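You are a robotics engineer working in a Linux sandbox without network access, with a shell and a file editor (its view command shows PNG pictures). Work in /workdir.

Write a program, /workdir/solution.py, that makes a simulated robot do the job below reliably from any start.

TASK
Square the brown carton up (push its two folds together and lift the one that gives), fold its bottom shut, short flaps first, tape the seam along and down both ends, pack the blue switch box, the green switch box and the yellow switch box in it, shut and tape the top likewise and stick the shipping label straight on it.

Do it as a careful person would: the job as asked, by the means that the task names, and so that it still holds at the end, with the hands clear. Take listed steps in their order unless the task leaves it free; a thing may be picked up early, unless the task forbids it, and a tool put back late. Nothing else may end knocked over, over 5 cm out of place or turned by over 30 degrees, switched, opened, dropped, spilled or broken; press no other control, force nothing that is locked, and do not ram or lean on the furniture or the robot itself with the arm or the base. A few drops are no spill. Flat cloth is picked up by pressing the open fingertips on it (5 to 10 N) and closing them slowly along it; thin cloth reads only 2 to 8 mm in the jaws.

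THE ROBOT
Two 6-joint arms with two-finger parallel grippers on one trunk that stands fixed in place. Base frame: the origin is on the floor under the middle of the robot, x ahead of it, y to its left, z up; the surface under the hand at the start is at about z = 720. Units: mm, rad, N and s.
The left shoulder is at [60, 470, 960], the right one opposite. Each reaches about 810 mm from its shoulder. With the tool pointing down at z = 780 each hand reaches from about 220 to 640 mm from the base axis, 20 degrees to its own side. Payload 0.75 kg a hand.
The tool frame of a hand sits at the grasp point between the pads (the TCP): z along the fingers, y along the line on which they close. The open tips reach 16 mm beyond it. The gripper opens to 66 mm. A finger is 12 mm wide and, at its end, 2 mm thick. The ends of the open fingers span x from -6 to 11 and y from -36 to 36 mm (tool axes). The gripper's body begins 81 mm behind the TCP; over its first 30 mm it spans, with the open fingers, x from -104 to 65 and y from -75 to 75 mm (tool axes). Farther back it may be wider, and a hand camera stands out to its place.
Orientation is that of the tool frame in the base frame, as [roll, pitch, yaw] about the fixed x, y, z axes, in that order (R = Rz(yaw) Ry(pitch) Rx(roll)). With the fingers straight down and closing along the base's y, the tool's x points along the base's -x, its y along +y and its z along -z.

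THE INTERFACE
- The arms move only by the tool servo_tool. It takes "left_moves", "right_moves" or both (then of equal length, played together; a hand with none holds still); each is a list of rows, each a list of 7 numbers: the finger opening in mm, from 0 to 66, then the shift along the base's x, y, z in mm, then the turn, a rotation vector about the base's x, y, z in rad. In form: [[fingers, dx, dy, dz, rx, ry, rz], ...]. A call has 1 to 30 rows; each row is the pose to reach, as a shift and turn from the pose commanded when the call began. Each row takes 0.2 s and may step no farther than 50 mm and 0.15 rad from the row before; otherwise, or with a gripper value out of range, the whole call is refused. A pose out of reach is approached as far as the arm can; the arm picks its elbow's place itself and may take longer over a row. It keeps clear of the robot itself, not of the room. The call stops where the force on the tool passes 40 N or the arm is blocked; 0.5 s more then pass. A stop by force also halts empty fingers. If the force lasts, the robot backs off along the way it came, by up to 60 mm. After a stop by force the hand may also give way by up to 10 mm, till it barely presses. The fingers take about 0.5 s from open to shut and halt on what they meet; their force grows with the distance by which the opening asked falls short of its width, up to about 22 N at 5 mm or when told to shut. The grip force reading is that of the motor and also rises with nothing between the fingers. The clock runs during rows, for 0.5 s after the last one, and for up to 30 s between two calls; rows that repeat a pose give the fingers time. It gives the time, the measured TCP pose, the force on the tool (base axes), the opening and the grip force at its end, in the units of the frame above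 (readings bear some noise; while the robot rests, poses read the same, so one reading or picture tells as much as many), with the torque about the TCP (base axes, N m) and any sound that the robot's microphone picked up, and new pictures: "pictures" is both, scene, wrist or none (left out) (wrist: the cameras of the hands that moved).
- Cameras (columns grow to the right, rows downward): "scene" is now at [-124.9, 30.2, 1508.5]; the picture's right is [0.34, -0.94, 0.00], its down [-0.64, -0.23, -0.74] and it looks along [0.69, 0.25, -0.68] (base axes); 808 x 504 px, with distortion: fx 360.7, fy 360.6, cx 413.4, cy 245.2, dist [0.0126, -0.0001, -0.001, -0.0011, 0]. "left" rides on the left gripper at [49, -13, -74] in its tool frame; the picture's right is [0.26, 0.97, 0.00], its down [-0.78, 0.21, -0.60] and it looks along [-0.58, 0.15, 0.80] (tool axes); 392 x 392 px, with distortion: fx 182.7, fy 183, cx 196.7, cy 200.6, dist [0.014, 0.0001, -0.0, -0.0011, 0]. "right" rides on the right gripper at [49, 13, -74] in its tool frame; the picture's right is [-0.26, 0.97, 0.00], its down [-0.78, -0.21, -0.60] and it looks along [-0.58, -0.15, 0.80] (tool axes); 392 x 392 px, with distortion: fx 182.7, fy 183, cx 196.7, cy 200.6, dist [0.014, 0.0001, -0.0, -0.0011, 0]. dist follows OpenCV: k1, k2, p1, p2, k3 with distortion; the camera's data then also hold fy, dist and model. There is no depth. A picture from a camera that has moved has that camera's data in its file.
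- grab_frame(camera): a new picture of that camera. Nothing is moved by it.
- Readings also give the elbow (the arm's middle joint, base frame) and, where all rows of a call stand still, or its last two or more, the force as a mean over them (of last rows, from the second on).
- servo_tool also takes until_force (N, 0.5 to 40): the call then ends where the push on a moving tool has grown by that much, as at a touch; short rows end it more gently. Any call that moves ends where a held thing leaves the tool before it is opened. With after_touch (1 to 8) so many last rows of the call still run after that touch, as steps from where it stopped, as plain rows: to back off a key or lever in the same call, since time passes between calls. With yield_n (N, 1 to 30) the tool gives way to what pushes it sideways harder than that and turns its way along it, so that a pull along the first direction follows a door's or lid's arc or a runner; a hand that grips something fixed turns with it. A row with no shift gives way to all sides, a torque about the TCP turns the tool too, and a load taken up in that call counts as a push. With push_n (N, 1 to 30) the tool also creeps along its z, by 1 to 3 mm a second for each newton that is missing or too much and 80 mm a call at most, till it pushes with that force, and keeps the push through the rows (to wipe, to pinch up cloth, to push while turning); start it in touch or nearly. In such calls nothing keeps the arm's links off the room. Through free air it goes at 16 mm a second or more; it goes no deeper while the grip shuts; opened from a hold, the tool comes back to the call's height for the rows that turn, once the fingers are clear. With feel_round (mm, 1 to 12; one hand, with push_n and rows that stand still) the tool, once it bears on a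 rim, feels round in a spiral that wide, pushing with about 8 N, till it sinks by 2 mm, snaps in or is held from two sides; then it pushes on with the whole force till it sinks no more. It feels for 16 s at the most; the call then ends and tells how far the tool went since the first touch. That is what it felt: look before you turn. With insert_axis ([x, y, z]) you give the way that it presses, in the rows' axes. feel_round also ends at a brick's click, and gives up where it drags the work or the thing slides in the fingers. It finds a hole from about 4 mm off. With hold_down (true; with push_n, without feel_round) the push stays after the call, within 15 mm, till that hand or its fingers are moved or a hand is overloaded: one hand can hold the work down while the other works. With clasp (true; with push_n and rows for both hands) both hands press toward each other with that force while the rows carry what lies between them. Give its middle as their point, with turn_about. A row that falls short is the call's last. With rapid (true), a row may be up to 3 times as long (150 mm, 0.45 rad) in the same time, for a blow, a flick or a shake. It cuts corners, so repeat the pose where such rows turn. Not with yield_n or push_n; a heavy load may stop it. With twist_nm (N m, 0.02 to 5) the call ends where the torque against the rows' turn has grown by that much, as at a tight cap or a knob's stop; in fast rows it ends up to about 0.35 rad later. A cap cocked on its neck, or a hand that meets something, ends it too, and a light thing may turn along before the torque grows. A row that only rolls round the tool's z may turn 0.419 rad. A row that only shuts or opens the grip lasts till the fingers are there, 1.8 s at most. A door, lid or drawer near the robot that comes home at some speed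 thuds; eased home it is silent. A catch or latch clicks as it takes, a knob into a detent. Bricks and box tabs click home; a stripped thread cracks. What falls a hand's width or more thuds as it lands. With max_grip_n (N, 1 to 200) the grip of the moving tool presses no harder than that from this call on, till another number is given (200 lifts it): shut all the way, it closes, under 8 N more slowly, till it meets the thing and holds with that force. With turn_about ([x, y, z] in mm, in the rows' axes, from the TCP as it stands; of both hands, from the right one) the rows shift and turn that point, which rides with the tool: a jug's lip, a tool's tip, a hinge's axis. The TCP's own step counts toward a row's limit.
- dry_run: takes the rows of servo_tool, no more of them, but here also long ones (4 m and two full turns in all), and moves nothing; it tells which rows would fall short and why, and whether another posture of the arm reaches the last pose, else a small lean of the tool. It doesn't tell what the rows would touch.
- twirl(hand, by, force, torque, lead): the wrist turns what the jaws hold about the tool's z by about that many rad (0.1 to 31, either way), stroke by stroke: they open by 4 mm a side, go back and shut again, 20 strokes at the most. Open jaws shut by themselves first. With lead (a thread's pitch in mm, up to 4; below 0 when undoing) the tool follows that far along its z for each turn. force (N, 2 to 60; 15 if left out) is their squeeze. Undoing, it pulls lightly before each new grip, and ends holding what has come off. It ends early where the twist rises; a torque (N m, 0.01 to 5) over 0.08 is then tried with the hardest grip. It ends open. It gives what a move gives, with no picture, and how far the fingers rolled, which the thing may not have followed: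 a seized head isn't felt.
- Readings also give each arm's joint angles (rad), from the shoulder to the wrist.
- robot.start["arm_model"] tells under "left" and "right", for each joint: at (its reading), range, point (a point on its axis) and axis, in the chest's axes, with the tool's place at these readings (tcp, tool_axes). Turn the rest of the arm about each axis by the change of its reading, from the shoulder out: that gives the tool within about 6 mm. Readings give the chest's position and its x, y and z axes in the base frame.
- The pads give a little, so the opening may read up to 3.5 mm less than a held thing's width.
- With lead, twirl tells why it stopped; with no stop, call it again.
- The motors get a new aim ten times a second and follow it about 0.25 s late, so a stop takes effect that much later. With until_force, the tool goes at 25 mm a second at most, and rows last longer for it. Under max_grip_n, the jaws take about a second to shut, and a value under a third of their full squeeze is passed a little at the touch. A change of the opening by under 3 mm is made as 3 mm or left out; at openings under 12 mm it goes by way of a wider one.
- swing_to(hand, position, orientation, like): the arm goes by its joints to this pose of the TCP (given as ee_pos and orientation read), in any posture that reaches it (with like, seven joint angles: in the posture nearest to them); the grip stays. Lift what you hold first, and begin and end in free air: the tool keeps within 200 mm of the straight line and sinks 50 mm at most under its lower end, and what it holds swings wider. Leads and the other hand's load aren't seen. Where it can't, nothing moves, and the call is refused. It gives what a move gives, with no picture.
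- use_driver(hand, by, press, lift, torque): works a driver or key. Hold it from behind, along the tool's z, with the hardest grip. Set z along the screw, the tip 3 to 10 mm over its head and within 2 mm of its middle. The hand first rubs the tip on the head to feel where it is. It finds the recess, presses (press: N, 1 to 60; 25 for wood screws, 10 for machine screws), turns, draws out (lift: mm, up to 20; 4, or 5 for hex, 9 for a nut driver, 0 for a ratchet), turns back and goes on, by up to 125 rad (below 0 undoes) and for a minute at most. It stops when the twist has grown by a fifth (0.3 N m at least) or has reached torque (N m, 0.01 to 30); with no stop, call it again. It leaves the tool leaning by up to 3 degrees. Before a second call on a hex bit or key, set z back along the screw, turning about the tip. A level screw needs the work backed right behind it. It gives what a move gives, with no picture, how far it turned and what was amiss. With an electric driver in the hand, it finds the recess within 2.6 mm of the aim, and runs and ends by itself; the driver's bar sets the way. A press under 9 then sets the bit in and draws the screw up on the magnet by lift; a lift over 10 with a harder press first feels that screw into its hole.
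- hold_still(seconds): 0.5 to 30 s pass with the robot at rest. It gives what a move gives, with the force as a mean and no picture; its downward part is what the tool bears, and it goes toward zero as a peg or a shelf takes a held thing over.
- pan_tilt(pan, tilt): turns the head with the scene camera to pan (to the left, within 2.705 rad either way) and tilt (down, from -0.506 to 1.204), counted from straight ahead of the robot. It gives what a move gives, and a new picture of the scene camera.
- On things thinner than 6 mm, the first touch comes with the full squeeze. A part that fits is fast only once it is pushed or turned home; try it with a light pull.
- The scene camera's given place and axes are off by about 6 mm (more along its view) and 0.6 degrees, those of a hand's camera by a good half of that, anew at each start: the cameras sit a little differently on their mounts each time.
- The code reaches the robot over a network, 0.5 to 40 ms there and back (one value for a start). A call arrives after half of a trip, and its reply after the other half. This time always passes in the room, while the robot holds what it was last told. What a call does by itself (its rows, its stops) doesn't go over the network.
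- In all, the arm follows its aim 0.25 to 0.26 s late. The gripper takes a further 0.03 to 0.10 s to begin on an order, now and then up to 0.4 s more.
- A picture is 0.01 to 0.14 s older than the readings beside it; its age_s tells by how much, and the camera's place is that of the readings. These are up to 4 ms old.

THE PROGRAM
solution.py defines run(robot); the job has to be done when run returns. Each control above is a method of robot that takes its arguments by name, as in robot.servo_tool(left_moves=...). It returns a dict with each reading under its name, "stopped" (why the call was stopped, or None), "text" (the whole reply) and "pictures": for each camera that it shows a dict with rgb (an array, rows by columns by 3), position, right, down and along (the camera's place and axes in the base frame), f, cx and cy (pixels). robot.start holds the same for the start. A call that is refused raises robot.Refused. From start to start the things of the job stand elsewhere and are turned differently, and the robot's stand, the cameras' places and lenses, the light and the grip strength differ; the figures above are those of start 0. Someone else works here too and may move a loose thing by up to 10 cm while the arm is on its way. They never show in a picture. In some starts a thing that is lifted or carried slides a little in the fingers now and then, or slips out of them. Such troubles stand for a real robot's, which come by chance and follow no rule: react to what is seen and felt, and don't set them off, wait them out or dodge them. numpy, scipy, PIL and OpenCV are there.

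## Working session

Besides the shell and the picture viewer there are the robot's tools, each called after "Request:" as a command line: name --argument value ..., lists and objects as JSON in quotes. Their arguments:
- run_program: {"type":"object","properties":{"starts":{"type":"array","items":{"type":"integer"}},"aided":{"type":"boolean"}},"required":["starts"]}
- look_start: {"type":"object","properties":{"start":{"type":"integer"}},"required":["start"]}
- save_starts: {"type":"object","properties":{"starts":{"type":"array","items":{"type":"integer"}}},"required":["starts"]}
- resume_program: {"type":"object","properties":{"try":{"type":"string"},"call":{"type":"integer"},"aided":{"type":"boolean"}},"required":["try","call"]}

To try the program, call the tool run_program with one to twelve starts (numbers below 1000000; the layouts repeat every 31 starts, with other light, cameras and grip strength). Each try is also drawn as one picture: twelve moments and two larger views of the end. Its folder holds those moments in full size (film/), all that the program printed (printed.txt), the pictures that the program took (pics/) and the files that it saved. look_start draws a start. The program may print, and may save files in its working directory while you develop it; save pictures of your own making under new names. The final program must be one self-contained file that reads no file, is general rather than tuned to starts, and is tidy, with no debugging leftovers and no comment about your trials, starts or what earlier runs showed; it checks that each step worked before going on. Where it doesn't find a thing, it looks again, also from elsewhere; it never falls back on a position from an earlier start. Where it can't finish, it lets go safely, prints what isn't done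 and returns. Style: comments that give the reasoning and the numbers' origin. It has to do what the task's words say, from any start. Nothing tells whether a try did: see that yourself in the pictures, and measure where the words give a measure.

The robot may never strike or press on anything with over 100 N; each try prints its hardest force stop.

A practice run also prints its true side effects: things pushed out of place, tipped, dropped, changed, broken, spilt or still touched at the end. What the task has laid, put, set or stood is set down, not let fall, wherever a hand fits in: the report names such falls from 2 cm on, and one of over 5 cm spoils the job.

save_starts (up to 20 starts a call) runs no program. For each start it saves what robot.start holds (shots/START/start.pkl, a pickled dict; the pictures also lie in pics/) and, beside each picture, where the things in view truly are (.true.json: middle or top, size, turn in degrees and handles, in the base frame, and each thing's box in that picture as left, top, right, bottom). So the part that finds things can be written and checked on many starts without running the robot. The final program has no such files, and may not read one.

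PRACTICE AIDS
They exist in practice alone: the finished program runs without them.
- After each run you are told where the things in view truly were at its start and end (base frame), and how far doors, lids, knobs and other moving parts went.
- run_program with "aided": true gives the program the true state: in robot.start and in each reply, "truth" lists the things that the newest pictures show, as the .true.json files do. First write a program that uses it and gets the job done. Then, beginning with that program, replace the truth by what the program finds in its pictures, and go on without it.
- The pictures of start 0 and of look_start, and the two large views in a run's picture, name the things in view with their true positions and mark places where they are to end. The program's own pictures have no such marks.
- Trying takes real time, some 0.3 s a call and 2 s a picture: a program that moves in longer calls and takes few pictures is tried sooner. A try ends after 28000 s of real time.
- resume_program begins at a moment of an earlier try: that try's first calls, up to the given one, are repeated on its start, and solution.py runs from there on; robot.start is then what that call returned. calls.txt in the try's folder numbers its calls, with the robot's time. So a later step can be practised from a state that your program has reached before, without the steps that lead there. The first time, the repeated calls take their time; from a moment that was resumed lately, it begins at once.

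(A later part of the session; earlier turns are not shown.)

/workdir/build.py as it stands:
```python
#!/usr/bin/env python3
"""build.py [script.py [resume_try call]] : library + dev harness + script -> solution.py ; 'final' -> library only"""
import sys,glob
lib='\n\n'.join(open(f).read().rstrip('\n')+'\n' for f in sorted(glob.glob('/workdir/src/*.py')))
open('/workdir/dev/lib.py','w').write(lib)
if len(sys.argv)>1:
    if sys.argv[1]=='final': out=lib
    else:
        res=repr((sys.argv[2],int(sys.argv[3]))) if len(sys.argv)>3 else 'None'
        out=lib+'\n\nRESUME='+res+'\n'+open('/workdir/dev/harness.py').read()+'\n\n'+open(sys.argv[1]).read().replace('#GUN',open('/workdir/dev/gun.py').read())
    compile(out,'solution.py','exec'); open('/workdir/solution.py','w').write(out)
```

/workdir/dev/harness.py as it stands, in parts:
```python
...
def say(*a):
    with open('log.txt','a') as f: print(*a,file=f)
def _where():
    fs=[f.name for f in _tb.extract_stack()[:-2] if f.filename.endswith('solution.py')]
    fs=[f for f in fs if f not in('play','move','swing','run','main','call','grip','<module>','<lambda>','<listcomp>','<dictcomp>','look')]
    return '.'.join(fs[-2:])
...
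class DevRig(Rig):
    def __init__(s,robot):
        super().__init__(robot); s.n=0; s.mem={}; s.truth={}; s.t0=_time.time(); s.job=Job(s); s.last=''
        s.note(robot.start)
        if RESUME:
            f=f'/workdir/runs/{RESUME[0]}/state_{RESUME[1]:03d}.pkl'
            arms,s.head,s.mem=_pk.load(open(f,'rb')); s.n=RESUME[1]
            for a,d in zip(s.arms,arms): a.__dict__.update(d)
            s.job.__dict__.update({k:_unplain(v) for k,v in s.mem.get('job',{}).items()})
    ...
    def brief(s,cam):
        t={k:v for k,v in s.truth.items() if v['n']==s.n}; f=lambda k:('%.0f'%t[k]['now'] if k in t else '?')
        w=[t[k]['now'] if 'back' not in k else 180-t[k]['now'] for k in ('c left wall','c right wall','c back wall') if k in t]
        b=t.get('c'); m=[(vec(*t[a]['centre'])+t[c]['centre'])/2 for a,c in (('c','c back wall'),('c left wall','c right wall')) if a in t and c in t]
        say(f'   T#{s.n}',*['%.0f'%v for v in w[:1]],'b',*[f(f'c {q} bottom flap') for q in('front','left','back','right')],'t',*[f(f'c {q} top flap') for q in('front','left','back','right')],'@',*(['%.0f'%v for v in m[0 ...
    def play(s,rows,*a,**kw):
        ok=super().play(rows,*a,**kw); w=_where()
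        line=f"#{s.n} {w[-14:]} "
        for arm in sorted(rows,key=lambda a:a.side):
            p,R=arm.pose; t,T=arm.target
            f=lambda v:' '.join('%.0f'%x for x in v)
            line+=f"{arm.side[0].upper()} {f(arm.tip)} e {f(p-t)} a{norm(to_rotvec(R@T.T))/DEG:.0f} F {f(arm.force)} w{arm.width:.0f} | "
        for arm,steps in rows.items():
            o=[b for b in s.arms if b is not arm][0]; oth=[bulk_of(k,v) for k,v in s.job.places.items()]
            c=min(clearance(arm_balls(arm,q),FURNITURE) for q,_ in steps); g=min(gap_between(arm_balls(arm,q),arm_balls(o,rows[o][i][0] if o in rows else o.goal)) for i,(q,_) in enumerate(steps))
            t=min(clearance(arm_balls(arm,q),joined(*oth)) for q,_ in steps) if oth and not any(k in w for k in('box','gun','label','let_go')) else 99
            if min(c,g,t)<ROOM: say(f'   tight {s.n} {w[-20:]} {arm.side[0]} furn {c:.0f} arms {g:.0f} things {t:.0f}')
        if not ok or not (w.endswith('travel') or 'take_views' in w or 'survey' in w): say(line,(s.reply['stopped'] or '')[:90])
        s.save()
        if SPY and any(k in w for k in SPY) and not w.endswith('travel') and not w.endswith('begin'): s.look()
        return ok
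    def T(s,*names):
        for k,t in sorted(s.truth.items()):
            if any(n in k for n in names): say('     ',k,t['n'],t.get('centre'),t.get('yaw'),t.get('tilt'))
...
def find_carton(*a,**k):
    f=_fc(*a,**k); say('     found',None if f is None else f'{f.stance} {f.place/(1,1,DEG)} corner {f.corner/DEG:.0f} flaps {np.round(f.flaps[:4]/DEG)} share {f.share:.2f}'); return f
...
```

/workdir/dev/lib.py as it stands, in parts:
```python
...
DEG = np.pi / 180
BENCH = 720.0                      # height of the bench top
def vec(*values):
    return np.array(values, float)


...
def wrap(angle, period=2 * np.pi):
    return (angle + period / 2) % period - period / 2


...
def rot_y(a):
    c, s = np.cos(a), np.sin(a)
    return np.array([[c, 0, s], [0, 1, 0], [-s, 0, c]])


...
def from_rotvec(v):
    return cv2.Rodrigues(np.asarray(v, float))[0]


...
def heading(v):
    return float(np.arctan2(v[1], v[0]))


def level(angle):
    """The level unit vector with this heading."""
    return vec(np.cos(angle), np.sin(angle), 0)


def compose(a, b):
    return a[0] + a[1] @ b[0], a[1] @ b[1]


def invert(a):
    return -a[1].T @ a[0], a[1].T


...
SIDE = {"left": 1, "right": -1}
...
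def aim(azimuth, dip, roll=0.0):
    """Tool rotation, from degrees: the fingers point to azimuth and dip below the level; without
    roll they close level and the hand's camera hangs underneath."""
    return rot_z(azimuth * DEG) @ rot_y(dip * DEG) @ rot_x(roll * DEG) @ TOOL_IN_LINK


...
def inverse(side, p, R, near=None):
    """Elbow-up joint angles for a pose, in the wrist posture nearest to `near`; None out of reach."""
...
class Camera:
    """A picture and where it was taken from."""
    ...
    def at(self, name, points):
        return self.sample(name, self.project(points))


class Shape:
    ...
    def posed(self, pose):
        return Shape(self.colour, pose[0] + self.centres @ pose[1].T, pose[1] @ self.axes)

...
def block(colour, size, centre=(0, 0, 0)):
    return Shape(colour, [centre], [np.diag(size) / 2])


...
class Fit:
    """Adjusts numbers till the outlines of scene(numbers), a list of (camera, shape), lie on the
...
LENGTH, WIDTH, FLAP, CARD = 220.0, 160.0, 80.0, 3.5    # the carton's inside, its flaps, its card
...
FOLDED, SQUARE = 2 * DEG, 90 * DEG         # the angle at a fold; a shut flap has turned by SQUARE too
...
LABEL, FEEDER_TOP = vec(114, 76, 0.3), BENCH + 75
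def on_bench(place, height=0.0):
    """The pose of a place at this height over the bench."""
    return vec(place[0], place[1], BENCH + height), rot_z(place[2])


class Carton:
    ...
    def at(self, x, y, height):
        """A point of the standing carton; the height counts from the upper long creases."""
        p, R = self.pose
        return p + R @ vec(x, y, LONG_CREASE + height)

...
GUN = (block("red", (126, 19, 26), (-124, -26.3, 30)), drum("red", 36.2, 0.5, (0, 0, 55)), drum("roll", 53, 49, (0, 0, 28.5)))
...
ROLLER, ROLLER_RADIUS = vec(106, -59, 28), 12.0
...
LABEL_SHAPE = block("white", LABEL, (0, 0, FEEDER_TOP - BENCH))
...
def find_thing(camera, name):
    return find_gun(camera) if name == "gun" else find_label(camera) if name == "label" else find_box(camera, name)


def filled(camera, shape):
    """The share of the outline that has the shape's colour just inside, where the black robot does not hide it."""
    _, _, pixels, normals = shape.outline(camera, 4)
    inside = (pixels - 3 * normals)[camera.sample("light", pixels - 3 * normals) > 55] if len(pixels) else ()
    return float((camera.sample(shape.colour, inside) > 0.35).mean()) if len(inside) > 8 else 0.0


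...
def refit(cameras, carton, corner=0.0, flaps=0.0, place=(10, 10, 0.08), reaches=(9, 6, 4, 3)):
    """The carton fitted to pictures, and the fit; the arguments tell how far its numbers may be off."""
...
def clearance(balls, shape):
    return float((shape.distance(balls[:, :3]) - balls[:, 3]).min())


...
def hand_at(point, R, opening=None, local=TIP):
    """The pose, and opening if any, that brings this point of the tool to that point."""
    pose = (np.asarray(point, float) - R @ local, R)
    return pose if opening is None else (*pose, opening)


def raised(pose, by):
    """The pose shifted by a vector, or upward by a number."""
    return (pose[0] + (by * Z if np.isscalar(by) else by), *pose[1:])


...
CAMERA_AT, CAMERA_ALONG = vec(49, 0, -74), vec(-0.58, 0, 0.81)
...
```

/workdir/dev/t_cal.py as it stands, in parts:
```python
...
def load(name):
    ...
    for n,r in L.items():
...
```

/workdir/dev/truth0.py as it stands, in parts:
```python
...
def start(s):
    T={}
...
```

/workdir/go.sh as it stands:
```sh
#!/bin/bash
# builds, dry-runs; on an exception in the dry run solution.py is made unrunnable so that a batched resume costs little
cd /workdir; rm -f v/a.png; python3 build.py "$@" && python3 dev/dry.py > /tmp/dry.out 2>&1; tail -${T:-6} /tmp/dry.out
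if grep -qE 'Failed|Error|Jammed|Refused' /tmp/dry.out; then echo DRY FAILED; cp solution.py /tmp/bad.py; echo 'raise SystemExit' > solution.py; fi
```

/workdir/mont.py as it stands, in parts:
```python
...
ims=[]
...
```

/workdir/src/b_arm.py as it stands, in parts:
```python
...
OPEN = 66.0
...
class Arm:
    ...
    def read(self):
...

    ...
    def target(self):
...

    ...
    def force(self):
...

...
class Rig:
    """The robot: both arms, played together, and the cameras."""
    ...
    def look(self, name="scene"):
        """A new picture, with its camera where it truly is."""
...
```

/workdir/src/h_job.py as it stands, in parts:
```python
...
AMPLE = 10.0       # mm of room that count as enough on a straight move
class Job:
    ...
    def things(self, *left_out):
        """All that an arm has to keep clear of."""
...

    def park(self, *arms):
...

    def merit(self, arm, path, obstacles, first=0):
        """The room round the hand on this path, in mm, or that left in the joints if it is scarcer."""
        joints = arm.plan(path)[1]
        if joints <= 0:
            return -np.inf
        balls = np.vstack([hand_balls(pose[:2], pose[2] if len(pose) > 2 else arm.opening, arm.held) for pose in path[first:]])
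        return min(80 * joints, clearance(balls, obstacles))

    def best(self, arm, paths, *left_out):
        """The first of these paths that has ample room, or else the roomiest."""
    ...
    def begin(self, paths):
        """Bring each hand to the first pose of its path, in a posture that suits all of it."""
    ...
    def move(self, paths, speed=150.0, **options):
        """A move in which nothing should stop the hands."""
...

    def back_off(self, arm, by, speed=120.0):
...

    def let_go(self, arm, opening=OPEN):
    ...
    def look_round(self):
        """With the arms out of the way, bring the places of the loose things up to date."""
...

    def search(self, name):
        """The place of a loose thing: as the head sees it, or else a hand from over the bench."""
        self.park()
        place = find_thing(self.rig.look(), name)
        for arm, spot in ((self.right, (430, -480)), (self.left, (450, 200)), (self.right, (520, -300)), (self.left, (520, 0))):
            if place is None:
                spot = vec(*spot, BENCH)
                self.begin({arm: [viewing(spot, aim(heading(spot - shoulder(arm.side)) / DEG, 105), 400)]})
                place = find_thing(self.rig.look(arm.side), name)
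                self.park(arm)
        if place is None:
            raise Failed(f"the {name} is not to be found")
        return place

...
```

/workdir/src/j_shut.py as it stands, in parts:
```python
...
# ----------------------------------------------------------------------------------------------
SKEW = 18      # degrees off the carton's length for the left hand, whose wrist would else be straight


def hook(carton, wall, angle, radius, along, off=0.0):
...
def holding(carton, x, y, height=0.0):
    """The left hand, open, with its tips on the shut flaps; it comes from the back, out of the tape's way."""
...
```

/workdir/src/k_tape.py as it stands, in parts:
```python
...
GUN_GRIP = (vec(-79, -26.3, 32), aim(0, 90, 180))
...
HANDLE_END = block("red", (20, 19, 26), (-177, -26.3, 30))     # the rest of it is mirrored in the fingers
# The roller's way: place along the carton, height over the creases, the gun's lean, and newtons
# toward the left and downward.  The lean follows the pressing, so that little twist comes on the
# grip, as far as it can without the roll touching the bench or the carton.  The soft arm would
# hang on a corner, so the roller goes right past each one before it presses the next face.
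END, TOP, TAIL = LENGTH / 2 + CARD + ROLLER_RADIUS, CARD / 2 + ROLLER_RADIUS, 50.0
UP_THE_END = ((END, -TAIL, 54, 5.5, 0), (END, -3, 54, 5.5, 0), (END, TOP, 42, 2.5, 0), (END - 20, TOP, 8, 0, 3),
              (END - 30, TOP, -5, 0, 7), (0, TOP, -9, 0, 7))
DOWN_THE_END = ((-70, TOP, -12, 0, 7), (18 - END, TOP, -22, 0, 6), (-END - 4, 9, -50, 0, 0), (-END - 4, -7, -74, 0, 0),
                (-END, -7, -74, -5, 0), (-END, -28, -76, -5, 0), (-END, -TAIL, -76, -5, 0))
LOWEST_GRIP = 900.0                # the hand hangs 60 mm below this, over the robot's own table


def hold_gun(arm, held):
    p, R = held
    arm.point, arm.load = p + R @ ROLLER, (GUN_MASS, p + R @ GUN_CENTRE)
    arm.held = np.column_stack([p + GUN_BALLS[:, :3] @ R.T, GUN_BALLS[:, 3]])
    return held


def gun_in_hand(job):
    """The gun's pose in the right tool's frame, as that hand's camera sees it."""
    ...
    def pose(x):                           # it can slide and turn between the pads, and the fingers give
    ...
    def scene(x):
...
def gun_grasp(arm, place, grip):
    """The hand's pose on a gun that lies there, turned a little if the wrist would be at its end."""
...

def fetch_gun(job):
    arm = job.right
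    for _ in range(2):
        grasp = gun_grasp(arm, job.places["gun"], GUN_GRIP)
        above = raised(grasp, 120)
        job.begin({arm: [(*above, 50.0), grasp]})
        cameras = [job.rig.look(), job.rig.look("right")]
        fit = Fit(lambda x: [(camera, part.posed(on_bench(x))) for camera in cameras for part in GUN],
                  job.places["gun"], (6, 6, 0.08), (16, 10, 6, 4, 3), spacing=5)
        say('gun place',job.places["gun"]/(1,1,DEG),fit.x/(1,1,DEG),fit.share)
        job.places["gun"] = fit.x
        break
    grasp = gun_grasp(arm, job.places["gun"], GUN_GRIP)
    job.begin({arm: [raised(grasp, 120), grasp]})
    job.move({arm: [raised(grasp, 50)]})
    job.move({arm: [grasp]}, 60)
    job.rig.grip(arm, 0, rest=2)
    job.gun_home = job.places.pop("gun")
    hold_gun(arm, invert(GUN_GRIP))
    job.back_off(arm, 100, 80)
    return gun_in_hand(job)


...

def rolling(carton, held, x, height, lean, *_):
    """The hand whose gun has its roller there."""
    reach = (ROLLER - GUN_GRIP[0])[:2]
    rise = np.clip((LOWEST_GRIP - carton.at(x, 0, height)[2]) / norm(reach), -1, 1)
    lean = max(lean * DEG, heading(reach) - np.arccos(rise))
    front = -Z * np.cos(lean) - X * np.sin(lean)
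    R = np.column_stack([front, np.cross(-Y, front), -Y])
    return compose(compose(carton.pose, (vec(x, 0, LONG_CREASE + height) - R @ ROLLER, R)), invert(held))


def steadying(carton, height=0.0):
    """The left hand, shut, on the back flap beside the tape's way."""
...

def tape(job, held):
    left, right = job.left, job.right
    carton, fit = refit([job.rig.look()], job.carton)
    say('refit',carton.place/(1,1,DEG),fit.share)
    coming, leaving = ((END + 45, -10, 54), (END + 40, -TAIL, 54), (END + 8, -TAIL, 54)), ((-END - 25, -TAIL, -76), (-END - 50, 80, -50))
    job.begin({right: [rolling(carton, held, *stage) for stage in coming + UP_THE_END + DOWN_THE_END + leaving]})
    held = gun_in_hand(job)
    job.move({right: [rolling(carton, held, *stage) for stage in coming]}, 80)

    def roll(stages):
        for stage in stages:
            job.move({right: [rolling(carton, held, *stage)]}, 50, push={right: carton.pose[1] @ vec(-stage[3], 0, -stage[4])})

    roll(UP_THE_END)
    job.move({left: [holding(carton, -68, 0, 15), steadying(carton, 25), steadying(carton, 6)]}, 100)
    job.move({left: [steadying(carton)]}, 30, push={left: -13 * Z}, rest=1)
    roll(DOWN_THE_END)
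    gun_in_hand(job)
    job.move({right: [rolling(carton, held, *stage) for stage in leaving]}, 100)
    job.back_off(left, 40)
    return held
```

```bash
cd /workdir; python3 - <<'E'
p='src/k_tape.py'; s=open(p).read()
a=s.index("# The roller's way:"); b=s.index("def hold_gun")
s=s[:a]+'''# The roller's way: place along the carton, height over the creases, the gun's lean, and newtons
# toward the left and downward: 7 or 8 to press, and 1.5 against the roller's drag.  The lean
# follows the pressing, so that little twist comes on the grip, as far as it can without the roll
# touching the bench or the carton.  The soft arm would hang on a corner, so the roller goes
# right past each one before it presses the next face.
END, TOP, TAIL = LENGTH / 2 + CARD + ROLLER_RADIUS, CARD / 2 + ROLLER_RADIUS, 40.0
COMING = ((END + 45, -10, 54), (END + 40, -TAIL, 54), (END + 8, -TAIL, 54))
UP_THE_END = ((END, -TAIL, 54, 3, 0), (END, -TAIL, 54, 8, 0), (END, -TAIL + 8, 54, 8, -1.5), (END, -2, 54, 8, -1.5),
              (END, TOP + 2, 42, 2, 0), (END - 22, TOP + 3, 8, 0, 0), (END - 32, TOP, -5, 1.5, 7), (0, TOP, -9, 1.5, 7))
DOWN_THE_END = ((-70, TOP, -12, 1.5, 7), (18 - END, TOP, -22, 1.5, 6), (-END - 4, 9, -50, 0, 0), (-END - 4, -5, -74, 0, 0),
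                (-END, -7, -74, -8, 0), (-END, -22, -76, -8, 1.5), (-END, -TAIL - 8, -76, -8, 1.5))
LEAVING = ((-END - 25, -TAIL, -76), (-END - 50, 80, -50))
LOWEST_GRIP = 900.0                # the hand hangs 60 mm below this, over the robot's own table


'''+s[b:]
a=s.index("def fetch_gun"); b=s.index("def rolling")
s=s[:a]+'''def take_gun(job):
    """Lift the tape gun; False if it has gone."""
    arm, place = job.right, job.places["gun"]
    grasp = gun_grasp(arm, place, GUN_GRIP)
    job.begin({arm: [(*raised(grasp, 120), 50.0), grasp]})
    for height, speed, doubt in ((50, 150, 6), (0, 60, 2)):
        cameras = [job.rig.look(name) for name in ("right", "scene")[:1 + bool(height)]]
        place = Fit(lambda x: [(camera, part.posed(on_bench(x))) for camera in cameras for part in GUN],
                    place, (doubt, doubt, doubt / 80), (16, 10, 6, 4, 3), spacing=5).x
        say('   gun place',place/(1,1,DEG),[round(filled(cameras[0], part.posed(on_bench(place))),2) for part in GUN[:2]])
        if min(filled(cameras[0], part.posed(on_bench(place))) for part in GUN[:2]) < 0.6:
            return False
        grasp = gun_grasp(arm, place, GUN_GRIP)
        job.move({arm: [raised(grasp, height)]}, speed)
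    if arm.pose[0][2] < arm.target[0][2] + 7:          # else a finger stands on something
        job.rig.grip(arm, 0, rest=2)
    if not 15 < arm.width < 27:
        job.let_go(arm, 50.0)
        return False
    if job.gun_home is None:
        job.gun_home = place
    del job.places["gun"]
    hold_gun(arm, invert(GUN_GRIP))
    job.back_off(arm, 100, 80)
    return True


def put_gun_back(job):
    arm = job.right
    down = gun_grasp(arm, job.gun_home, invert(gun_in_hand(job)))
    job.begin({arm: [raised(down, 120), down]})
    job.move({arm: [raised(down, 15)]})
    job.move({arm: [raised(down, 1)]}, 30, rest=1)
    job.let_go(arm, 50.0)
    job.places["gun"], job.gun_home = job.gun_home, None
    job.back_off(arm, -100 * arm.target[1][:, 2])


'''+s[b:]
a=s.index("def tape(job")
s=s[:a]+'''def hold_down(job):
    """Press the left hand on flaps that the tape keeps shut."""
    path = [holding(job.carton, -95, 0, 50), holding(job.carton, -68, 0, 6), holding(job.carton, -68, 0)]
    job.begin({job.left: path})
    job.move({job.left: path[1:2]}, 120)
    job.move({job.left: path[2:]}, 30, push={job.left: -HOLD * Z}, rest=1)


def run_tape(job, harder):
    """One pass of the gun, with the left hand holding the flaps before and after.  The tape is
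    heard to rip off its roll every 40 mm and to snap where the roller loses the carton, so this
    tells whether it went on in one piece."""
    left, right, sounds = job.left, job.right, job.rig.sounds
    job.begin({right: [rolling(job.carton, invert(GUN_GRIP), *stage) for stage in COMING + UP_THE_END + DOWN_THE_END + LEAVING]})
    held = gun_in_hand(job)
    carton, fit = refit([job.rig.look()], job.carton)
    say('   refit',carton.place/(1,1,DEG),fit.share)
    job.carton = carton = carton if fit.share > 0.3 else job.carton
    job.move({right: [rolling(carton, held, *stage) for stage in COMING]}, 80)

    def roll(stages):
        heard = len(sounds)
        for stage in stages:           # the left hand pushes back, or the light carton would slide or tip
            push = carton.pose[1] @ vec(-stage[3], 0, -stage[4]) * harder
            job.move({right: [rolling(carton, held, *stage)], left: [left.target]}, 50,
                     push={right: push, left: -0.6 * push * (1, 1, 0) - HOLD * Z})
            p,R=right.pose; say('      ',stage[:3],(p+R@right.point-carton.at(0,0,0))@carton.pose[1],right.force@carton.pose[1],(left.pose[0]-left.target[0])@carton.pose[1],sounds[heard:])
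        return sounds[heard:].count("rip") >= 4 and "snap" not in sounds[heard:]

    if not roll(UP_THE_END):
        job.move({right: [raised(right.target, 110)], left: [left.target]}, 100, push={left: -HOLD * Z})
        return False
    job.move({left: [holding(carton, -68, 0, 15), steadying(carton, 25), steadying(carton, 6)]}, 100)
    job.move({left: [steadying(carton)]}, 30, push={left: -HOLD * Z}, rest=1)
    whole = roll(DOWN_THE_END)
    job.move({right: [rolling(carton, held, *stage) for stage in LEAVING], left: [left.target] * 2}, 100, push={left: -HOLD * Z})
    job.back_off(left, 40)
    return whole


def taped(job):
    """Does each hand's camera see tape on its half of the seam and down its end?  The tape is more
    orange than the card beside it, by about 0.4."""
    job.park()
    carton = job.find_carton(within=40.0, turn=8)
    for arm in job.rig.arms:
        s = -SIDE[arm.side]
        views = [[hand_at(carton.at(s * (LENGTH / 2 + out), y, 140), aim(carton.place[2] / DEG + 90 + 90 * s + skew, dip), OPEN, CAMERA_AT)]
                 for out, dip in ((160, 52), (120, 60)) for y, skew in ((0, 0), (-50 * s, -12), (50 * s, 12), (-100 * s, -25), (100 * s, 25))]
        job.begin({arm: job.best(arm, views)})
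        line = [(s * x, CARD / 2) for x in range(0, 101, 20)] + [(s * (LENGTH / 2 + CARD), height) for height in (-8, -16, -24, -32)]
        points = np.array([[carton.at(x, y, height) for y in (-10, 0, 10, -50, -42, 42, 50)] for x, height in line])
        hue = job.rig.look(arm.side).at("hue", points).sum(-1)
        job.park(arm)
        contrast = np.median(hue[:, :3], 1) - np.median(hue[:, 3:], 1)
        say('   tape',arm.side,np.round(contrast*100))
        if contrast.min() < 0.12:
            return False
    return True
'''
open(p,'w').write(s)
p='src/j_shut.py'; s=open(p).read()
s=s.replace("push={left: -13 * Z}","push={left: -HOLD * Z}").replace('''would else be straight
''','''would else be straight
HOLD = 13.0    # N with which it holds the flaps down: they spring with about 8, and one fingertip would sink in at 14
''')
open(p,'w').write(s)
p='src/h_job.py'; s=open(p).read()
s=s.replace('''        return min(80 * joints, clearance(balls, obstacles))''','''        bend = min(inverse(arm.side, *pose[:2])[4] for pose in path)     # a straight wrist may flip over
        return min(80 * joints, 50 * bend, clearance(balls, obstacles))''')
s=s.replace('''    def search(self, name):
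        """The place of a loose thing: as the head sees it, or else a hand from over the bench."""
        self.park()
        place = find_thing(self.rig.look(), name)
        for arm, spot in ((self.right, (430, -480)), (self.left, (450, 200)), (self.right, (520, -300)), (self.left, (520, 0))):
            if place is None:''','''    def search(self, name, *arms):
        """The place of a loose thing: as the head sees it, or else one of these hands from over the bench."""
        self.park(*arms)
        place = find_thing(self.rig.look(), name)
        for arm, spot in ((self.right, (430, -480)), (self.left, (450, 200)), (self.right, (520, -300)), (self.left, (520, 0))):
            if place is None and arm in (arms or self.rig.arms):''')
open(p,'w').write(s)
E
cat > src/n_label.py <<'E'
# ----------------------------------------------------------------------------------------------
# The label.  Its near end sticks out of the feeder by 20 mm, where the left hand pinches it.
# ----------------------------------------------------------------------------------------------
BITE = 11.0
LABEL_OFF_SEAM = 38.0              # it then lies on one flap, along the seam, 5 mm from the edge


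def on_label(place, height, skew, roll, opening, back=0.0):
    """The left hand at the near end of a label.  It dips by the slant of its fingers' backs."""
    point = vec(*place[:2], height) + (BITE - LABEL[0] / 2) * level(place[2]) - back * level(place[2] + skew * DEG)
    return hand_at(point, aim(place[2] / DEG + skew, 26, roll), opening)


def peeling(place, *grip):
    return [on_label(place, FEEDER_TOP + height, *grip, opening, back) for height, opening, back in
            ((80, 24, 45), (3, 24, 35), (0, 24, 0), (15, 0, 0), (40, 0, 10), (150, 0, 35))]


def laying(place, top, *grip):
    """The label droops, so its far end touches first, and sticks; the hand then sinks round that end."""
    return [on_label(place, top + height, *grip, opening, back) for height, opening, back in
            ((110, 0, 0), (50, 0, -1), (25, 0, -1), (5, 0, 1), (10, 14, 1), (11, 14, 40), (70, 14, 80))]


def pressing(place, top, x, height=0.0):
    """The right hand's fingertips across the label."""
    return hand_at(vec(*place[:2], top + height) + x * level(place[2]), aim(place[2] / DEG, 90), 50.0)


def label_place(carton, side):
    return vec(*carton.at(0, side * LABEL_OFF_SEAM, 0)[:2], carton.place[2])


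def label_seen(job, place, height, droop):
    """The label as the right hand's camera sees it from above, given the height of its near end; or None."""
    arm = job.right
    spot = vec(*place[:2], height + 185) - 62 * level(place[2])
    job.begin({arm: [hand_at(spot, aim(place[2] / DEG, 82), OPEN, CAMERA_AT)]})
    camera = job.rig.look("right")

    def shape(x):
        hinge = vec(BITE - LABEL[0] / 2, 0, 0)
        return block("white", LABEL, -hinge).posed(compose(on_bench(x, height - BENCH), (hinge, rot_y(x[3]))))

    fit = Fit(lambda x: [(camera, shape(x))], (*place, droop), (8, 8, 0.15, 0.1), (30, 20, 12, 8, 5), spacing=4)
    say('   label',place/(1,1,DEG),fit.x/(1,1,DEG,DEG),round(fit.share,2),round(filled(camera,shape(fit.x)),2))
    return fit.x[:3]


def stick_label(job):
    left, right, carton = job.left, job.right, job.carton
    source, top = job.places["label"], carton.at(0, 0, CARD / 2)[2]
    options = []
    for skew in (0, 15, -15, 30, -30):
        for roll in (90, -90):
            peel = job.merit(left, peeling(source, skew, roll), job.things("label"))
            for side in (1, -1):
                lay = job.merit(left, laying(label_place(carton, side), top, skew, roll), job.things("carton"))
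                options.append((min(peel, lay, AMPLE) - 0.01 * abs(skew), side, (skew, roll)))
    _, side, grip = max(options, key=lambda option: option[0])
    say('   plan',_,side,grip)
    job.begin({left: peeling(source, *grip)})
    camera = job.rig.look("left")
    source = Fit(lambda x: [(camera, LABEL_SHAPE.posed(on_bench(x)))], source, (4, 4, 0.04), (12, 8, 5, 3), spacing=4).x
    say('   source',job.places['label']/(1,1,DEG),source/(1,1,DEG),filled(camera, LABEL_SHAPE.posed(on_bench(source))))
    path = peeling(source, *grip)
    job.move({left: path[1:2]}, 100)
    job.move({left: path[2:3]}, 40)
    job.rig.grip(left, 0, rest=2)
    job.move({left: path[3:5]}, 30)
    job.move({left: path[5:]}, 80)
    p, R = compose(invert(path[2][:2]), on_bench(source, FEEDER_TOP - BENCH - 15))
    left.held = [(*(p + R @ vec(x, 0, 0)), 40) for x in (-10, 30)]

    goal = label_place(carton, side)
    job.begin({left: laying(goal, top, *grip)})
    job.move({left: laying(goal, top, *grip)[1:2]}, 80)
    left.held = ()
    seen = label_seen(job, goal, top + 50, 0.2)
    aimed = 2 * goal - seen
    path = laying(aimed, top, *grip)
    job.move({left: path[1:2]}, 40)
    job.rig.look("right")
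    job.move({left: path[2:3]}, 30)
    job.move({left: path[3:4]}, 20)
    job.move({right: [pressing(goal, top, 25, 70), pressing(goal, top, 25, 8)]}, 100)
    job.move({right: [pressing(goal, top, 25)]}, 30, push={right: -10 * Z}, rest=1)
    job.move({left: path[4:5]}, 30, rest=1)
    job.move({left: path[5:6]}, 30)
    job.move({left: path[6:]}, 100)
    for x in (48, 0, -25, -48):
        job.move({right: [raised(right.target, 10), pressing(goal, top, x, 10)]}, 80)
        job.move({right: [pressing(goal, top, x)]}, 30, push={right: -10 * Z}, rest=1)
    job.back_off(right, 70)
    label_seen(job, goal, top, 0.0)
    job.park()
E
cat > dev/t12.py <<'E'
SPY=('stick_label',)
def main(rig,job):
    job.park(); say(taped(job)); job.look_round(); stick_label(job); rig.look(); rig.T('label')
E
python3 - <<'E'
p='/workdir/dev/harness.py'; s=open(p).read()
s=s.replace("""if b else '')""","""if b else '',('| label %s y%s t%s'%tuple(t['shipping label'].get(k) for k in('centre','yaw','tilt'))) if 'shipping label' in t and 'label' in s.lastw else '')""")
s=s.replace("ok=super().play(rows,*a,**kw); w=_where()","ok=super().play(rows,*a,**kw); w=s.lastw=_where()").replace("s.last=''","s.last=s.lastw=''")
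open(p,'w').write(s)
E
T=30 ./go.sh dev/t12.py 075_start1 472
```

```text
   tape left [ -5.  -6.  -8.  -4. -17.  75. -10. -11. -11.  22.]
False
   plan 9.85 -1 (15, 90)
   source [611.2 224.3 -15.1] [611.2 224.3 -15.1] 1.0
   label [ 379.1 -214.6  -66.5] [ 379.1 -214.6  -66.5   11.5] 0.9 1.0
   label [ 379.1 -214.6  -66.5] [ 379.1 -214.6  -66.5    0. ] 0.9 1.0
      shipping label 537 [609.0, 221.0, 795.0] -105.0 0
calls 537 sim 773 real 3 cpu 4
```

Request:
resume_program --try "075_start1" --call 472 --aided true

```text
start 1: the program ran to its end; ended at 849 s after 67 calls; force stops 0; side effects: none; picture: runs/076_start1/film.png
truly, at the start (base frame, mm): blue switch box middle [446.0, 123.0, 743.0], turned 10.0 degrees; brown carton inside top [331.0, -77.0, 803.0], turned -87.0 degrees; green switch box middle [434.0, 207.0, 743.0], turned 2.0 degrees; yellow switch box middle [428.0, 296.0, 743.0], turned 9.0 degrees; shipping label middle [609.0, 221.0, 795.0], turned -105.0 degrees; brown carton left wall middle [373.0, -44.0, 728.0], turned to 2.0 degrees (shut 90.0, open 0.0); brown carton left bottom flap middle [286.0, -49.0, 728.0], turned to 0.0 degrees (shut 90.0, open 0.0); brown carton front bottom flap middle [284.0, -80.0, 722.0], turned to 0.0 degrees (shut 90.0, open 0.0); brown carton left top flap middle [461.0, -39.0, 728.0], turned to 0.0 degrees (shut 90.0, open 0.0); brown carton front top flap middle [466.0, -69.0, 722.0], turned to 0.0 degrees (shut 90.0, open 0.0); brown carton back wall middle [385.0, -234.0, 731.0], turned to 178.0 degrees (shut 90.0, open 0.0); brown carton back bottom flap middle [293.0, -239.0, 731.0], turned to 0.0 degrees (shut 90.0, open 0.0); brown carton back top flap middle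 [476.0, -229.0, 731.0], turned to 0.0 degrees (shut 90.0, open 0.0); label feeder middle [634.0, 214.0, 757.0], turned -105.0 degrees
truly, at the end (base frame, mm): brown carton middle [485.0, -167.0, 772.0], turned -67.0 degrees; shipping label middle [380.0, -209.0, 825.0], turned -153.0 degrees; red tape gun middle [443.0, -440.0, 749.0], turned -7.0 degrees; brown carton right top flap middle [438.0, -264.0, 819.0], turned to 90.0 degrees (shut 90.0, open 0.0); brown carton right wall middle [454.0, -301.0, 772.0], turned to 90.5 degrees (shut 90.0, open 0.0); brown carton back top flap middle [372.0, -214.0, 823.0], turned to 90.3 degrees (shut 90.0, open 0.0); brown carton back wall middle [334.0, -230.0, 772.0], turned to 89.5 degrees (shut 90.0, open 0.0)
truly, parts that move: brown carton left wall turns from 90 (shut) to 0 (open) degrees: 2 at the start, 2 to 90.5 on the way, 90.5 at the end; brown carton left bottom flap turns from 90 (shut) to 0 (open) degrees: 0 at the start, 0 to 0 on the way, 0 at the end; brown carton front bottom flap turns from 90 (shut) to 0 (open) degrees: 0 at the start, 0 to 0 on the way, 0 at the end; brown carton left top flap turns from 90 (shut) to 0 (open) degrees: 0 at the start, 0 to 90 on the way, 90 at the end; brown carton front top flap turns from 90 (shut) to 0 (open) degrees: 0 at the start, 0 to 90.3 on the way, 90.2 at the end; brown carton back wall turns from 90 (shut) to 0 (open) degrees: 178 at the start, 89.5 to 178 on the way, 89.5 at the end; brown carton back bottom flap turns from 90 (shut) to 0 (open) degrees: 0 at the start, 0 to 0 on the way, 0 at the end; brown carton back top flap turns from 90 (shut) to 0 (open) degrees: 0 at the start, 0 to 90.3 on the way, 90.3 at the end
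```

```bash
cd /workdir; d=$(ls -d runs/076*); sed -E 's/T#([0-9]+).*\| label/  T\1/' $d/log.txt | grep -v 'T#' | cut -c1-130; python3 mont.py v/a.png 7 0.48 $(ls $d/c*_right.png $d/c*_left.png) $(ls $d/c*_scene.png | tail -n +4 | head -15 | sed 's/$/:200,90,560,400/')
```

```text
     found standing [ 414.2 -199.5  -66.3] corner 90 flaps [90. 90. 90. 90.] share 0.92
#476 taped.begin L 342 -38 923 e -0 -1 2 a0 F -2 2 -0 w66 |  
   tape left [ 9. 12. 14. 17. 19. 22. 40. 39. 37. 39.]
False
   plan 9.85 -1 (15, 90)
#481 ck_label.begin L 521 240 873 e -0 3 -2 a0 F 0 -0 2 w24 |  
     T482 [609.0, 221.0, 795.0] y-105.0 t0
   source [611.1 224.5 -15.1] [610.5 222.2 -14.7] 0.9743589743589743
#483 stick_label L 531 234 797 e -0 0 -1 a0 F -2 2 2 w24 |  
     T484 [609.0, 221.0, 795.0] y-105.0 t0
#485 stick_label L 566 234 794 e 0 0 -0 a0 F -3 2 2 w24 |  
     T486 [609.0, 221.0, 795.0] y-105.0 t0
#487 stick_label L 566 232 795 e -0 -2 0 a0 F -11 5 8 w3 |  
     T488 [610.0, 221.0, 797.0] y-104.0 t1
#489 stick_label L 555 234 835 e -1 0 -0 a0 F 2 -2 -4 w0 |  
     T490 [596.0, 223.0, 819.0] y-101.0 t24
#491 stick_label L 531 234 945 e 0 0 0 a0 F 3 -2 -2 w0 |  
     T492 [565.0, 224.0, 917.0] y-101.0 t39
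#494 stick_label L 359 -174 876 e -2 -1 0 a0 F 0 -0 1 w0 |  
     T495 [374.0, -214.0, 854.0] y-153.0 t31
   label [ 379.4 -214.7  -66.3] [ 380.8 -219.7  -65.6   26.3] 0.69 0.97
#498 stick_label L 360 -169 876 e -0 -0 1 a0 F 2 -6 -3 w0 |  
     T499 [375.0, -209.0, 854.0] y-154.0 t30
     T500 [375.0, -208.0, 854.0] y-154.0 t30
#501 stick_label L 362 -165 846 e 1 3 -4 a1 F -2 3 3 w0 |  
     T502 [380.0, -209.0, 840.0] y-154.0 t13
#503 stick_label L 363 -166 836 e 3 0 6 a1 F -2 4 7 w0 |  
     T504 [381.0, -211.0, 834.0] y-153.0 t5
#505 stick_label R 390 -238 834 e 1 -0 0 a0 F 1 0 1 w50 |  
     T506 [381.0, -211.0, 833.0] y-153.0 t3
#507 stick_label R 388 -240 824 e -1 -2 -1 a1 F -4 -3 21 w49 |  
     T508 [381.0, -211.0, 833.0] y-153.0 t3
#509 stick_label L 362 -166 832 e 2 0 -3 a1 F 0 -1 -2 w14 |  
     T510 [380.0, -209.0, 828.0] y-153.0 t2
#511 stick_label L 338 -137 838 e 3 -1 1 a1 F 2 -6 -3 w14 |  
     T512 [380.0, -209.0, 827.0] y-153.0 t2
#513 stick_label L 312 -104 895 e 1 0 -1 a0 F 2 -5 -2 w14 |  
     T514 [380.0, -209.0, 827.0] y-153.0 t1
#515 stick_label R 399 -259 834 e -0 -1 -1 a0 F 4 2 -1 w50 |  
     T516 [380.0, -209.0, 825.0] y-153.0 t0
#517 stick_label R 398 -260 825 e -1 -2 -0 a1 F -6 -4 20 w48 |  
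     T518 [380.0, -209.0, 825.0] y-153.0 t0
#519 stick_label R 380 -214 836 e 1 0 0 a0 F -3 -2 1 w50 |  
     T520 [380.0, -209.0, 825.0] y-153.0 t0
#521 stick_label R 378 -217 824 e -1 -3 -1 a1 F -3 -3 21 w49 |  
     T522 [380.0, -209.0, 825.0] y-153.0 t0
#523 stick_label R 372 -190 836 e 3 2 1 a0 F -2 -2 -1 w50 |  
     T524 [380.0, -209.0, 825.0] y-153.0 t0
#525 stick_label R 368 -193 824 e -1 -1 -1 a1 F -1 -2 21 w49 |  
     T526 [380.0, -209.0, 825.0] y-153.0 t0
#527 stick_label R 361 -172 836 e 1 -1 0 a0 F -3 -3 0 w50 |  
     T528 [380.0, -209.0, 825.0] y-153.0 t0
#529 stick_label R 360 -174 825 e -0 -3 -1 a1 F -4 -6 22 w48 |  
     T530 [380.0, -209.0, 825.0] y-153.0 t0
#531 label.back_off R 360 -171 896 e 0 0 1 a0 F 0 0 -2 w50 |  
     T532 [380.0, -209.0, 825.0] y-153.0 t0
#534 bel_seen.begin R 380 -210 930 e 2 1 3 a0 F 0 0 -3 w66 |  
     T535 [380.0, -209.0, 825.0] y-153.0 t0
   label [ 379.4 -214.7  -66.3] [ 384.4 -208.8  -63.3   -0.9] 1.0 1.0
      label feeder 492 [634.0, 214.0, 757.0] -105.0 0
      shipping label 539 [380.0, -209.0, 825.0] -153.0 0
calls 539 sim 849 real 148 cpu 7
```

View /workdir/v/a.png

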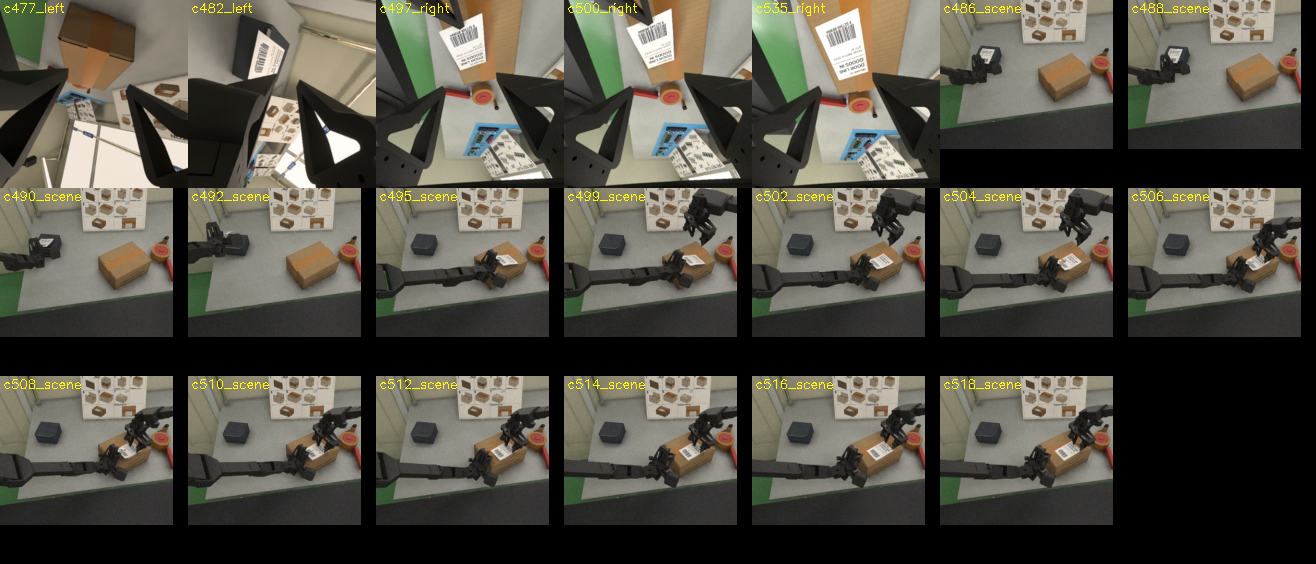

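```bash
cd /workdir; python3 - <<'E'
p='src/n_label.py'; s=open(p).read()
s=s.replace("LABEL_OFF_SEAM = 38.0              # it then lies on one flap, along the seam, 5 mm from the edge","LABEL_OFF_SEAM = 35.0              # it then lies on one flap, along the seam, 10 mm from the edge")
s=s.replace("((110, 0, 0), (50, 0, -1), (25, 0, -1), (5, 0, 1), (10, 14, 1), (11, 14, 40), (70, 14, 80))","((120, 0, -4), (75, 0, -4), (48, 0, -4), (10, 0, 3), (12, 14, 3), (13, 14, 40), (70, 14, 80))")
a=s.index("def label_seen"); b=s.index("def stick_label")
s=s[:a]+'''def label_seen(job, place, height, skew=0.0, droop=0.0):
    """The place of the label as the right hand's camera sees it from above, or None.  Its near end is
    so high, and it droops along the fingers; what counts is its far edge, which sticks first."""
    spot = vec(*place[:2], height + 175) + 25 * level(place[2])
    job.begin({job.right: [hand_at(spot, aim(place[2] / DEG, 103), OPEN, CAMERA_AT)]})
    camera, hinge = job.rig.look("right"), vec(BITE - LABEL[0] / 2, 0, 0)

    def shape(x):
        return block("white", LABEL, -hinge).posed(
            compose(on_bench(x, height - BENCH), (hinge, from_rotvec(x[3] * level(skew * DEG + SQUARE)))))

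    fit = Fit(lambda x: [(camera, shape(x))], (*place, droop), (8, 8, 0.15, 0.01 + droop / 5), (30, 20, 12, 8, 5), spacing=4)
    label = shape(fit.x)
    angle = heading(label.axes[0][:, 1]) - SQUARE
    seen = vec(*(label.centres[0] + label.axes[0][:, 0] - (LABEL[0] / 2 - 20 * droop) * level(angle))[:2], place[2] + wrap(angle - place[2]))
    say('   label',place/(1,1,DEG),fit.x/(1,1,DEG,DEG),seen/(1,1,DEG),round(fit.share,2),round(filled(camera,label),2))
    return seen if fit.share > 0.4 and filled(camera, label) > 0.8 else None


'''+s[b:]
s=s.replace("label_seen(job, goal, top + 50, 0.2)","label_seen(job, goal, top + 75, grip[0], 0.55)").replace("label_seen(job, goal, top, 0.0)","label_seen(job, goal, top)")
s=s.replace('''    job.rig.look("right")
    job.move({left: path[2:3]}, 30)
    job.move({left: path[3:4]}, 20)''','''    job.move({left: path[2:4]}, 25)''')
open(p,'w').write(s)
p='src/k_tape.py'; s=open(p).read()
a=s.index("def taped(job)")
s=s[:a]+'''def tape_contrast(camera, carton, line):
    """By how much, at the least, the seam's line is more orange than the card beside it at these
    places and heights.  Tape makes that 0.25 or more, bare card under 0.05."""
    points = np.array([[carton.at(x, y, height) for y in (-10, 0, 10, -50, -42, 42, 50)] for x, height in line])
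    hue = camera.at("hue", points).sum(-1)
    say('   tape',camera.name,np.round(100*(np.median(hue[:, :3], 1) - np.median(hue[:, 3:], 1))))
    return (np.median(hue[:, :3], 1) - np.median(hue[:, 3:], 1)).min()


def taped(job):
    """Does the head see tape all along the seam, and each hand down its end of the carton?"""
    job.park()
    carton = job.find_carton(within=40.0, turn=8)
    contrasts = [tape_contrast(job.rig.look(), carton, [(x, CARD / 2) for x in range(-100, 101, 20)])]
    for arm in job.rig.arms:
        s = -SIDE[arm.side]
        job.begin({arm: job.best(arm, [
            [hand_at(carton.at(s * (LENGTH / 2 + out), -4 * s * skew, 130), aim(carton.place[2] / DEG + 90 + 90 * s - skew, dip), OPEN, CAMERA_AT)]
            for out, dip in ((160, 60), (120, 70)) for skew in (0, 12, -12, 25, -25)])})
        contrasts.append(tape_contrast(job.rig.look(arm.side), carton, [(s * (LENGTH / 2 + CARD), -down) for down in (8, 16, 24, 32)]))
        job.park(arm)
    return min(contrasts) > 0.12
'''
open(p,'w').write(s)
E
cat dev/t1.py; ls shots | head -40 | tr '\n' ' '; cat > dev/lay.py <<'E'
from load import *
import json
def truth(s):
    t=json.load(open(glob.glob(f'/workdir/shots/{s}/pics/*scene.true.json')[0])); t=t if isinstance(t,list) else t.get('things',t)
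    return {o['name']:o for o in t}
def start_cam(s):
    st=pickle.load(open(f'/workdir/shots/{s}/start.pkl','rb'))
    class B: start=st
    rig=Rig(B); return Camera(st['pictures']['scene'],rig,'scene'),rig
if __name__=='__main__':
    t=truth(1); print(list(t)); print(t['brown carton'])
    print([s for s in range(31) if 'red tape gun' in truth(s)])
E
python3 build.py; python3 dev/lay.py; ls dev; ls runs | head -30 | tr '\n' ' '
```

```text
SPY=('stand_up',)
def main(rig,job):
    c=rig.look(); job.carton=Carton('lying',find_flat_carton(c),FOLDED)
    job.places={n:find_thing(c,n) for n in (*BOXES,'gun','label')}; say({k:v/(1,1,DEG) for k,v in job.places.items()},job.carton.place/(1,1,DEG))
    say(square_up(job) and stand_up(job))
0 1 10 11 12 13 14 15 16 17 18 19 2 20 21 22 23 24 25 26 27 28 29 3 30 4 5 6 7 8 9 ['blue switch box', 'brown carton inside', 'green switch box', 'yellow switch box', 'shipping label', 'brown carton left wall', 'brown carton left bottom flap', 'brown carton front bottom flap', 'brown carton left top flap', 'brown carton front top flap', 'brown carton back wall', 'brown carton back bottom flap', 'brown carton back top flap', 'label feeder']
__pycache__
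a.py
bot.py
cam.py
dry.py
drypatch.py
fit.py
gun.py
harness.py
kin.py
lay.py
lib.py
load.py
off.py
plot.py
s1.py
s10.py
s11.py
s12.py
s13.py
s14.py
s15.py
s16.py
s17.py
s18.py
s19.py
s2.py
s20.py
s21.py
s22.py
s3.py
s4.py
s5.py
s6.py
s7.py
s8.py
s9.py
study.pkl
study.py
study2.py
study3.py
study4.py
study5.py
t1.py
t10.py
t11.py
t12.py
t2.py
t3.py
t4.py
t5.py
t6.py
t7.py
t8.py
t9.py
t_cal.py
t_cal2.py
t_find.py
t_give.py
t_give2.py
t_views.py
truth0.py
002_start1 004_start15 005_start15 006_start1 006_start15 006_start26 007_start15 008_start15 008_start3 009_start1 009_start10 009_start26 010_start1 011_start1 012_start1 013_start1 014_start1 015_start1 016_start1 017_start1 018_start1 019_start1 020_start1 021_start1 022_start1 023_start1 024_start1 025_start1 026_start1 027_start1 Traceback (most recent call last):
  File "/workdir/dev/lay.py", line 11, in <module>
    t=truth(1); print(list(t)); print(t['brown carton'])
                                      ~^^^^^^^^^^^^^^^^
KeyError: 'brown carton'
```

```bash
cd /workdir; head -c 1500 dev/truth0.py; echo ------; head -c 1200 dev/study5.py; echo; echo -----; head -c 1500 dev/plot.py; python3 - <<'E'
import json,glob
for s in range(31):
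    g=[o for f in glob.glob(f'/workdir/shots/{s}/pics/*.true.json') for o in json.load(open(f)) if 'gun' in o['name']]
    print(s,(g[0]['centre'][:2],g[0]['yaw']) if g else None,end='; ')
E
```

```text
import json,pickle,numpy as np
def start(s):
    T={}
    for c in ('scene','left','right'):
        for t in json.load(open(f'/workdir/shots/{s}/pics/000_{c}.true.json'))['things']: T[t['name']]=t
    return pickle.load(open(f'/workdir/shots/{s}/start.pkl','rb')),T
def carton0(T):
    t=T['brown carton inside']; a=np.radians(t['yaw'])
    L=[T[k] for k in ('brown carton left wall','brown carton back wall') if k in T]
    if len(L)==2:
        d=np.array(L[1]['centre'])-L[0]['centre']; a=(a+np.arctan2(d[1],d[0])*2)/3
    c=np.array(t['top'],float)+45*np.array([-np.sin(a),np.cos(a),0]); c[2]=721.75
    return c,a
------
exec(open('study3.py').read().split('for s in')[0])
for s in (15,3):
  L=pickle.load(open(f'/workdir/runs/008_start{s}/log.pkl','rb'))
  for h in SIDE:
    E=[];S=[];G=[];prev=None
    for r in L[4:35]:
        q=q6(r[h+'_joint angles']); qc=ik(h,*r['cmd'][h],q)
        if prev is not None: E.append(q-qc);S.append(np.sign(qc-prev));G.append(grav(h,q))
        prev=qc
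    E,S,G=map(np.array,(E,S,G)); o=[]
    for j in range(6):
        A=np.stack([np.ones(len(E)),G[:,j],S[:,j],S[:,j]*abs(G[:,j])],1); 
        if j in(0,5): A[:,[1,3]]=0
        c=np.linalg.lstsq(A,E[:,j],rcond=1e-4)[0]
        o.append('%5.1f %4.1f %5.1f %4.1f (%.1f)'%(*(c*1000),1000*np.std(E[:,j]-A@c)))
    print(s,h[0],'|'.join(o)); 
print(G.min(0),G.max(0))

-----
import cv2,numpy as np
COL=[(200,0,0),(0,0,220),(0,150,0),(0,140,255),(160,0,160),(120,120,0)]
def plot(series,title='',W=420,H=320):
    im=np.full((H,W,3),255,np.uint8); P=np.vstack([np.c_[x,y] for x,y in series]); lo,hi=P.min(0),P.max(0); sp=np.maximum(hi-lo,1e-9); lo=lo-.06*sp; sp=sp*1.12
    f=lambda x,y:(int((x-lo[0])/sp[0]*W),int(H-(y-lo[1])/sp[1]*H))
    for ax in (0,1):
        st=10**np.floor(np.log10(sp[ax]/4)); st*=[k for k in(1,2,5,10) if sp[ax]/(st*k)<9][0]
        for v in np.arange(np.ceil(lo[ax]/st)*st,lo[ax]+sp[ax],st):
            a,b=(f(v,lo[1]),f(v,lo[1]+sp[1])) if ax==0 else (f(lo[0],v),f(lo[0]+sp[0],v))
            cv2.line(im,a,b,(220,)*3); cv2.putText(im,'%g'%round(v,6),(a[0]+1,a[1]-3),0,.35,(0,0,0))
    for (x,y),c in zip(series,COL*9):
        pts=[f(a,b) for a,b in zip(x,y)]
        for p in pts: cv2.circle(im,p,2,c,-1)
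        cv2.polylines(im,[np.array(pts)],False,tuple(int(v*.4+153) for v in c))
    cv2.putText(im,title,(40,14),0,.5,(0,0,0)); return im
def grid(ims,cols,name='/workdir/v/a.png'):
    while len(ims)%cols: ims.append(ims[0]*0)
    cv2.imwrite(name,np.vstack([np.hstack(ims[k:k+cols]) for k in range(0,len(ims),cols)]))Traceback (most recent call last):
  File "<stdin>", line 3, in <module>
TypeError: string indices must be integers, not 'str'
```

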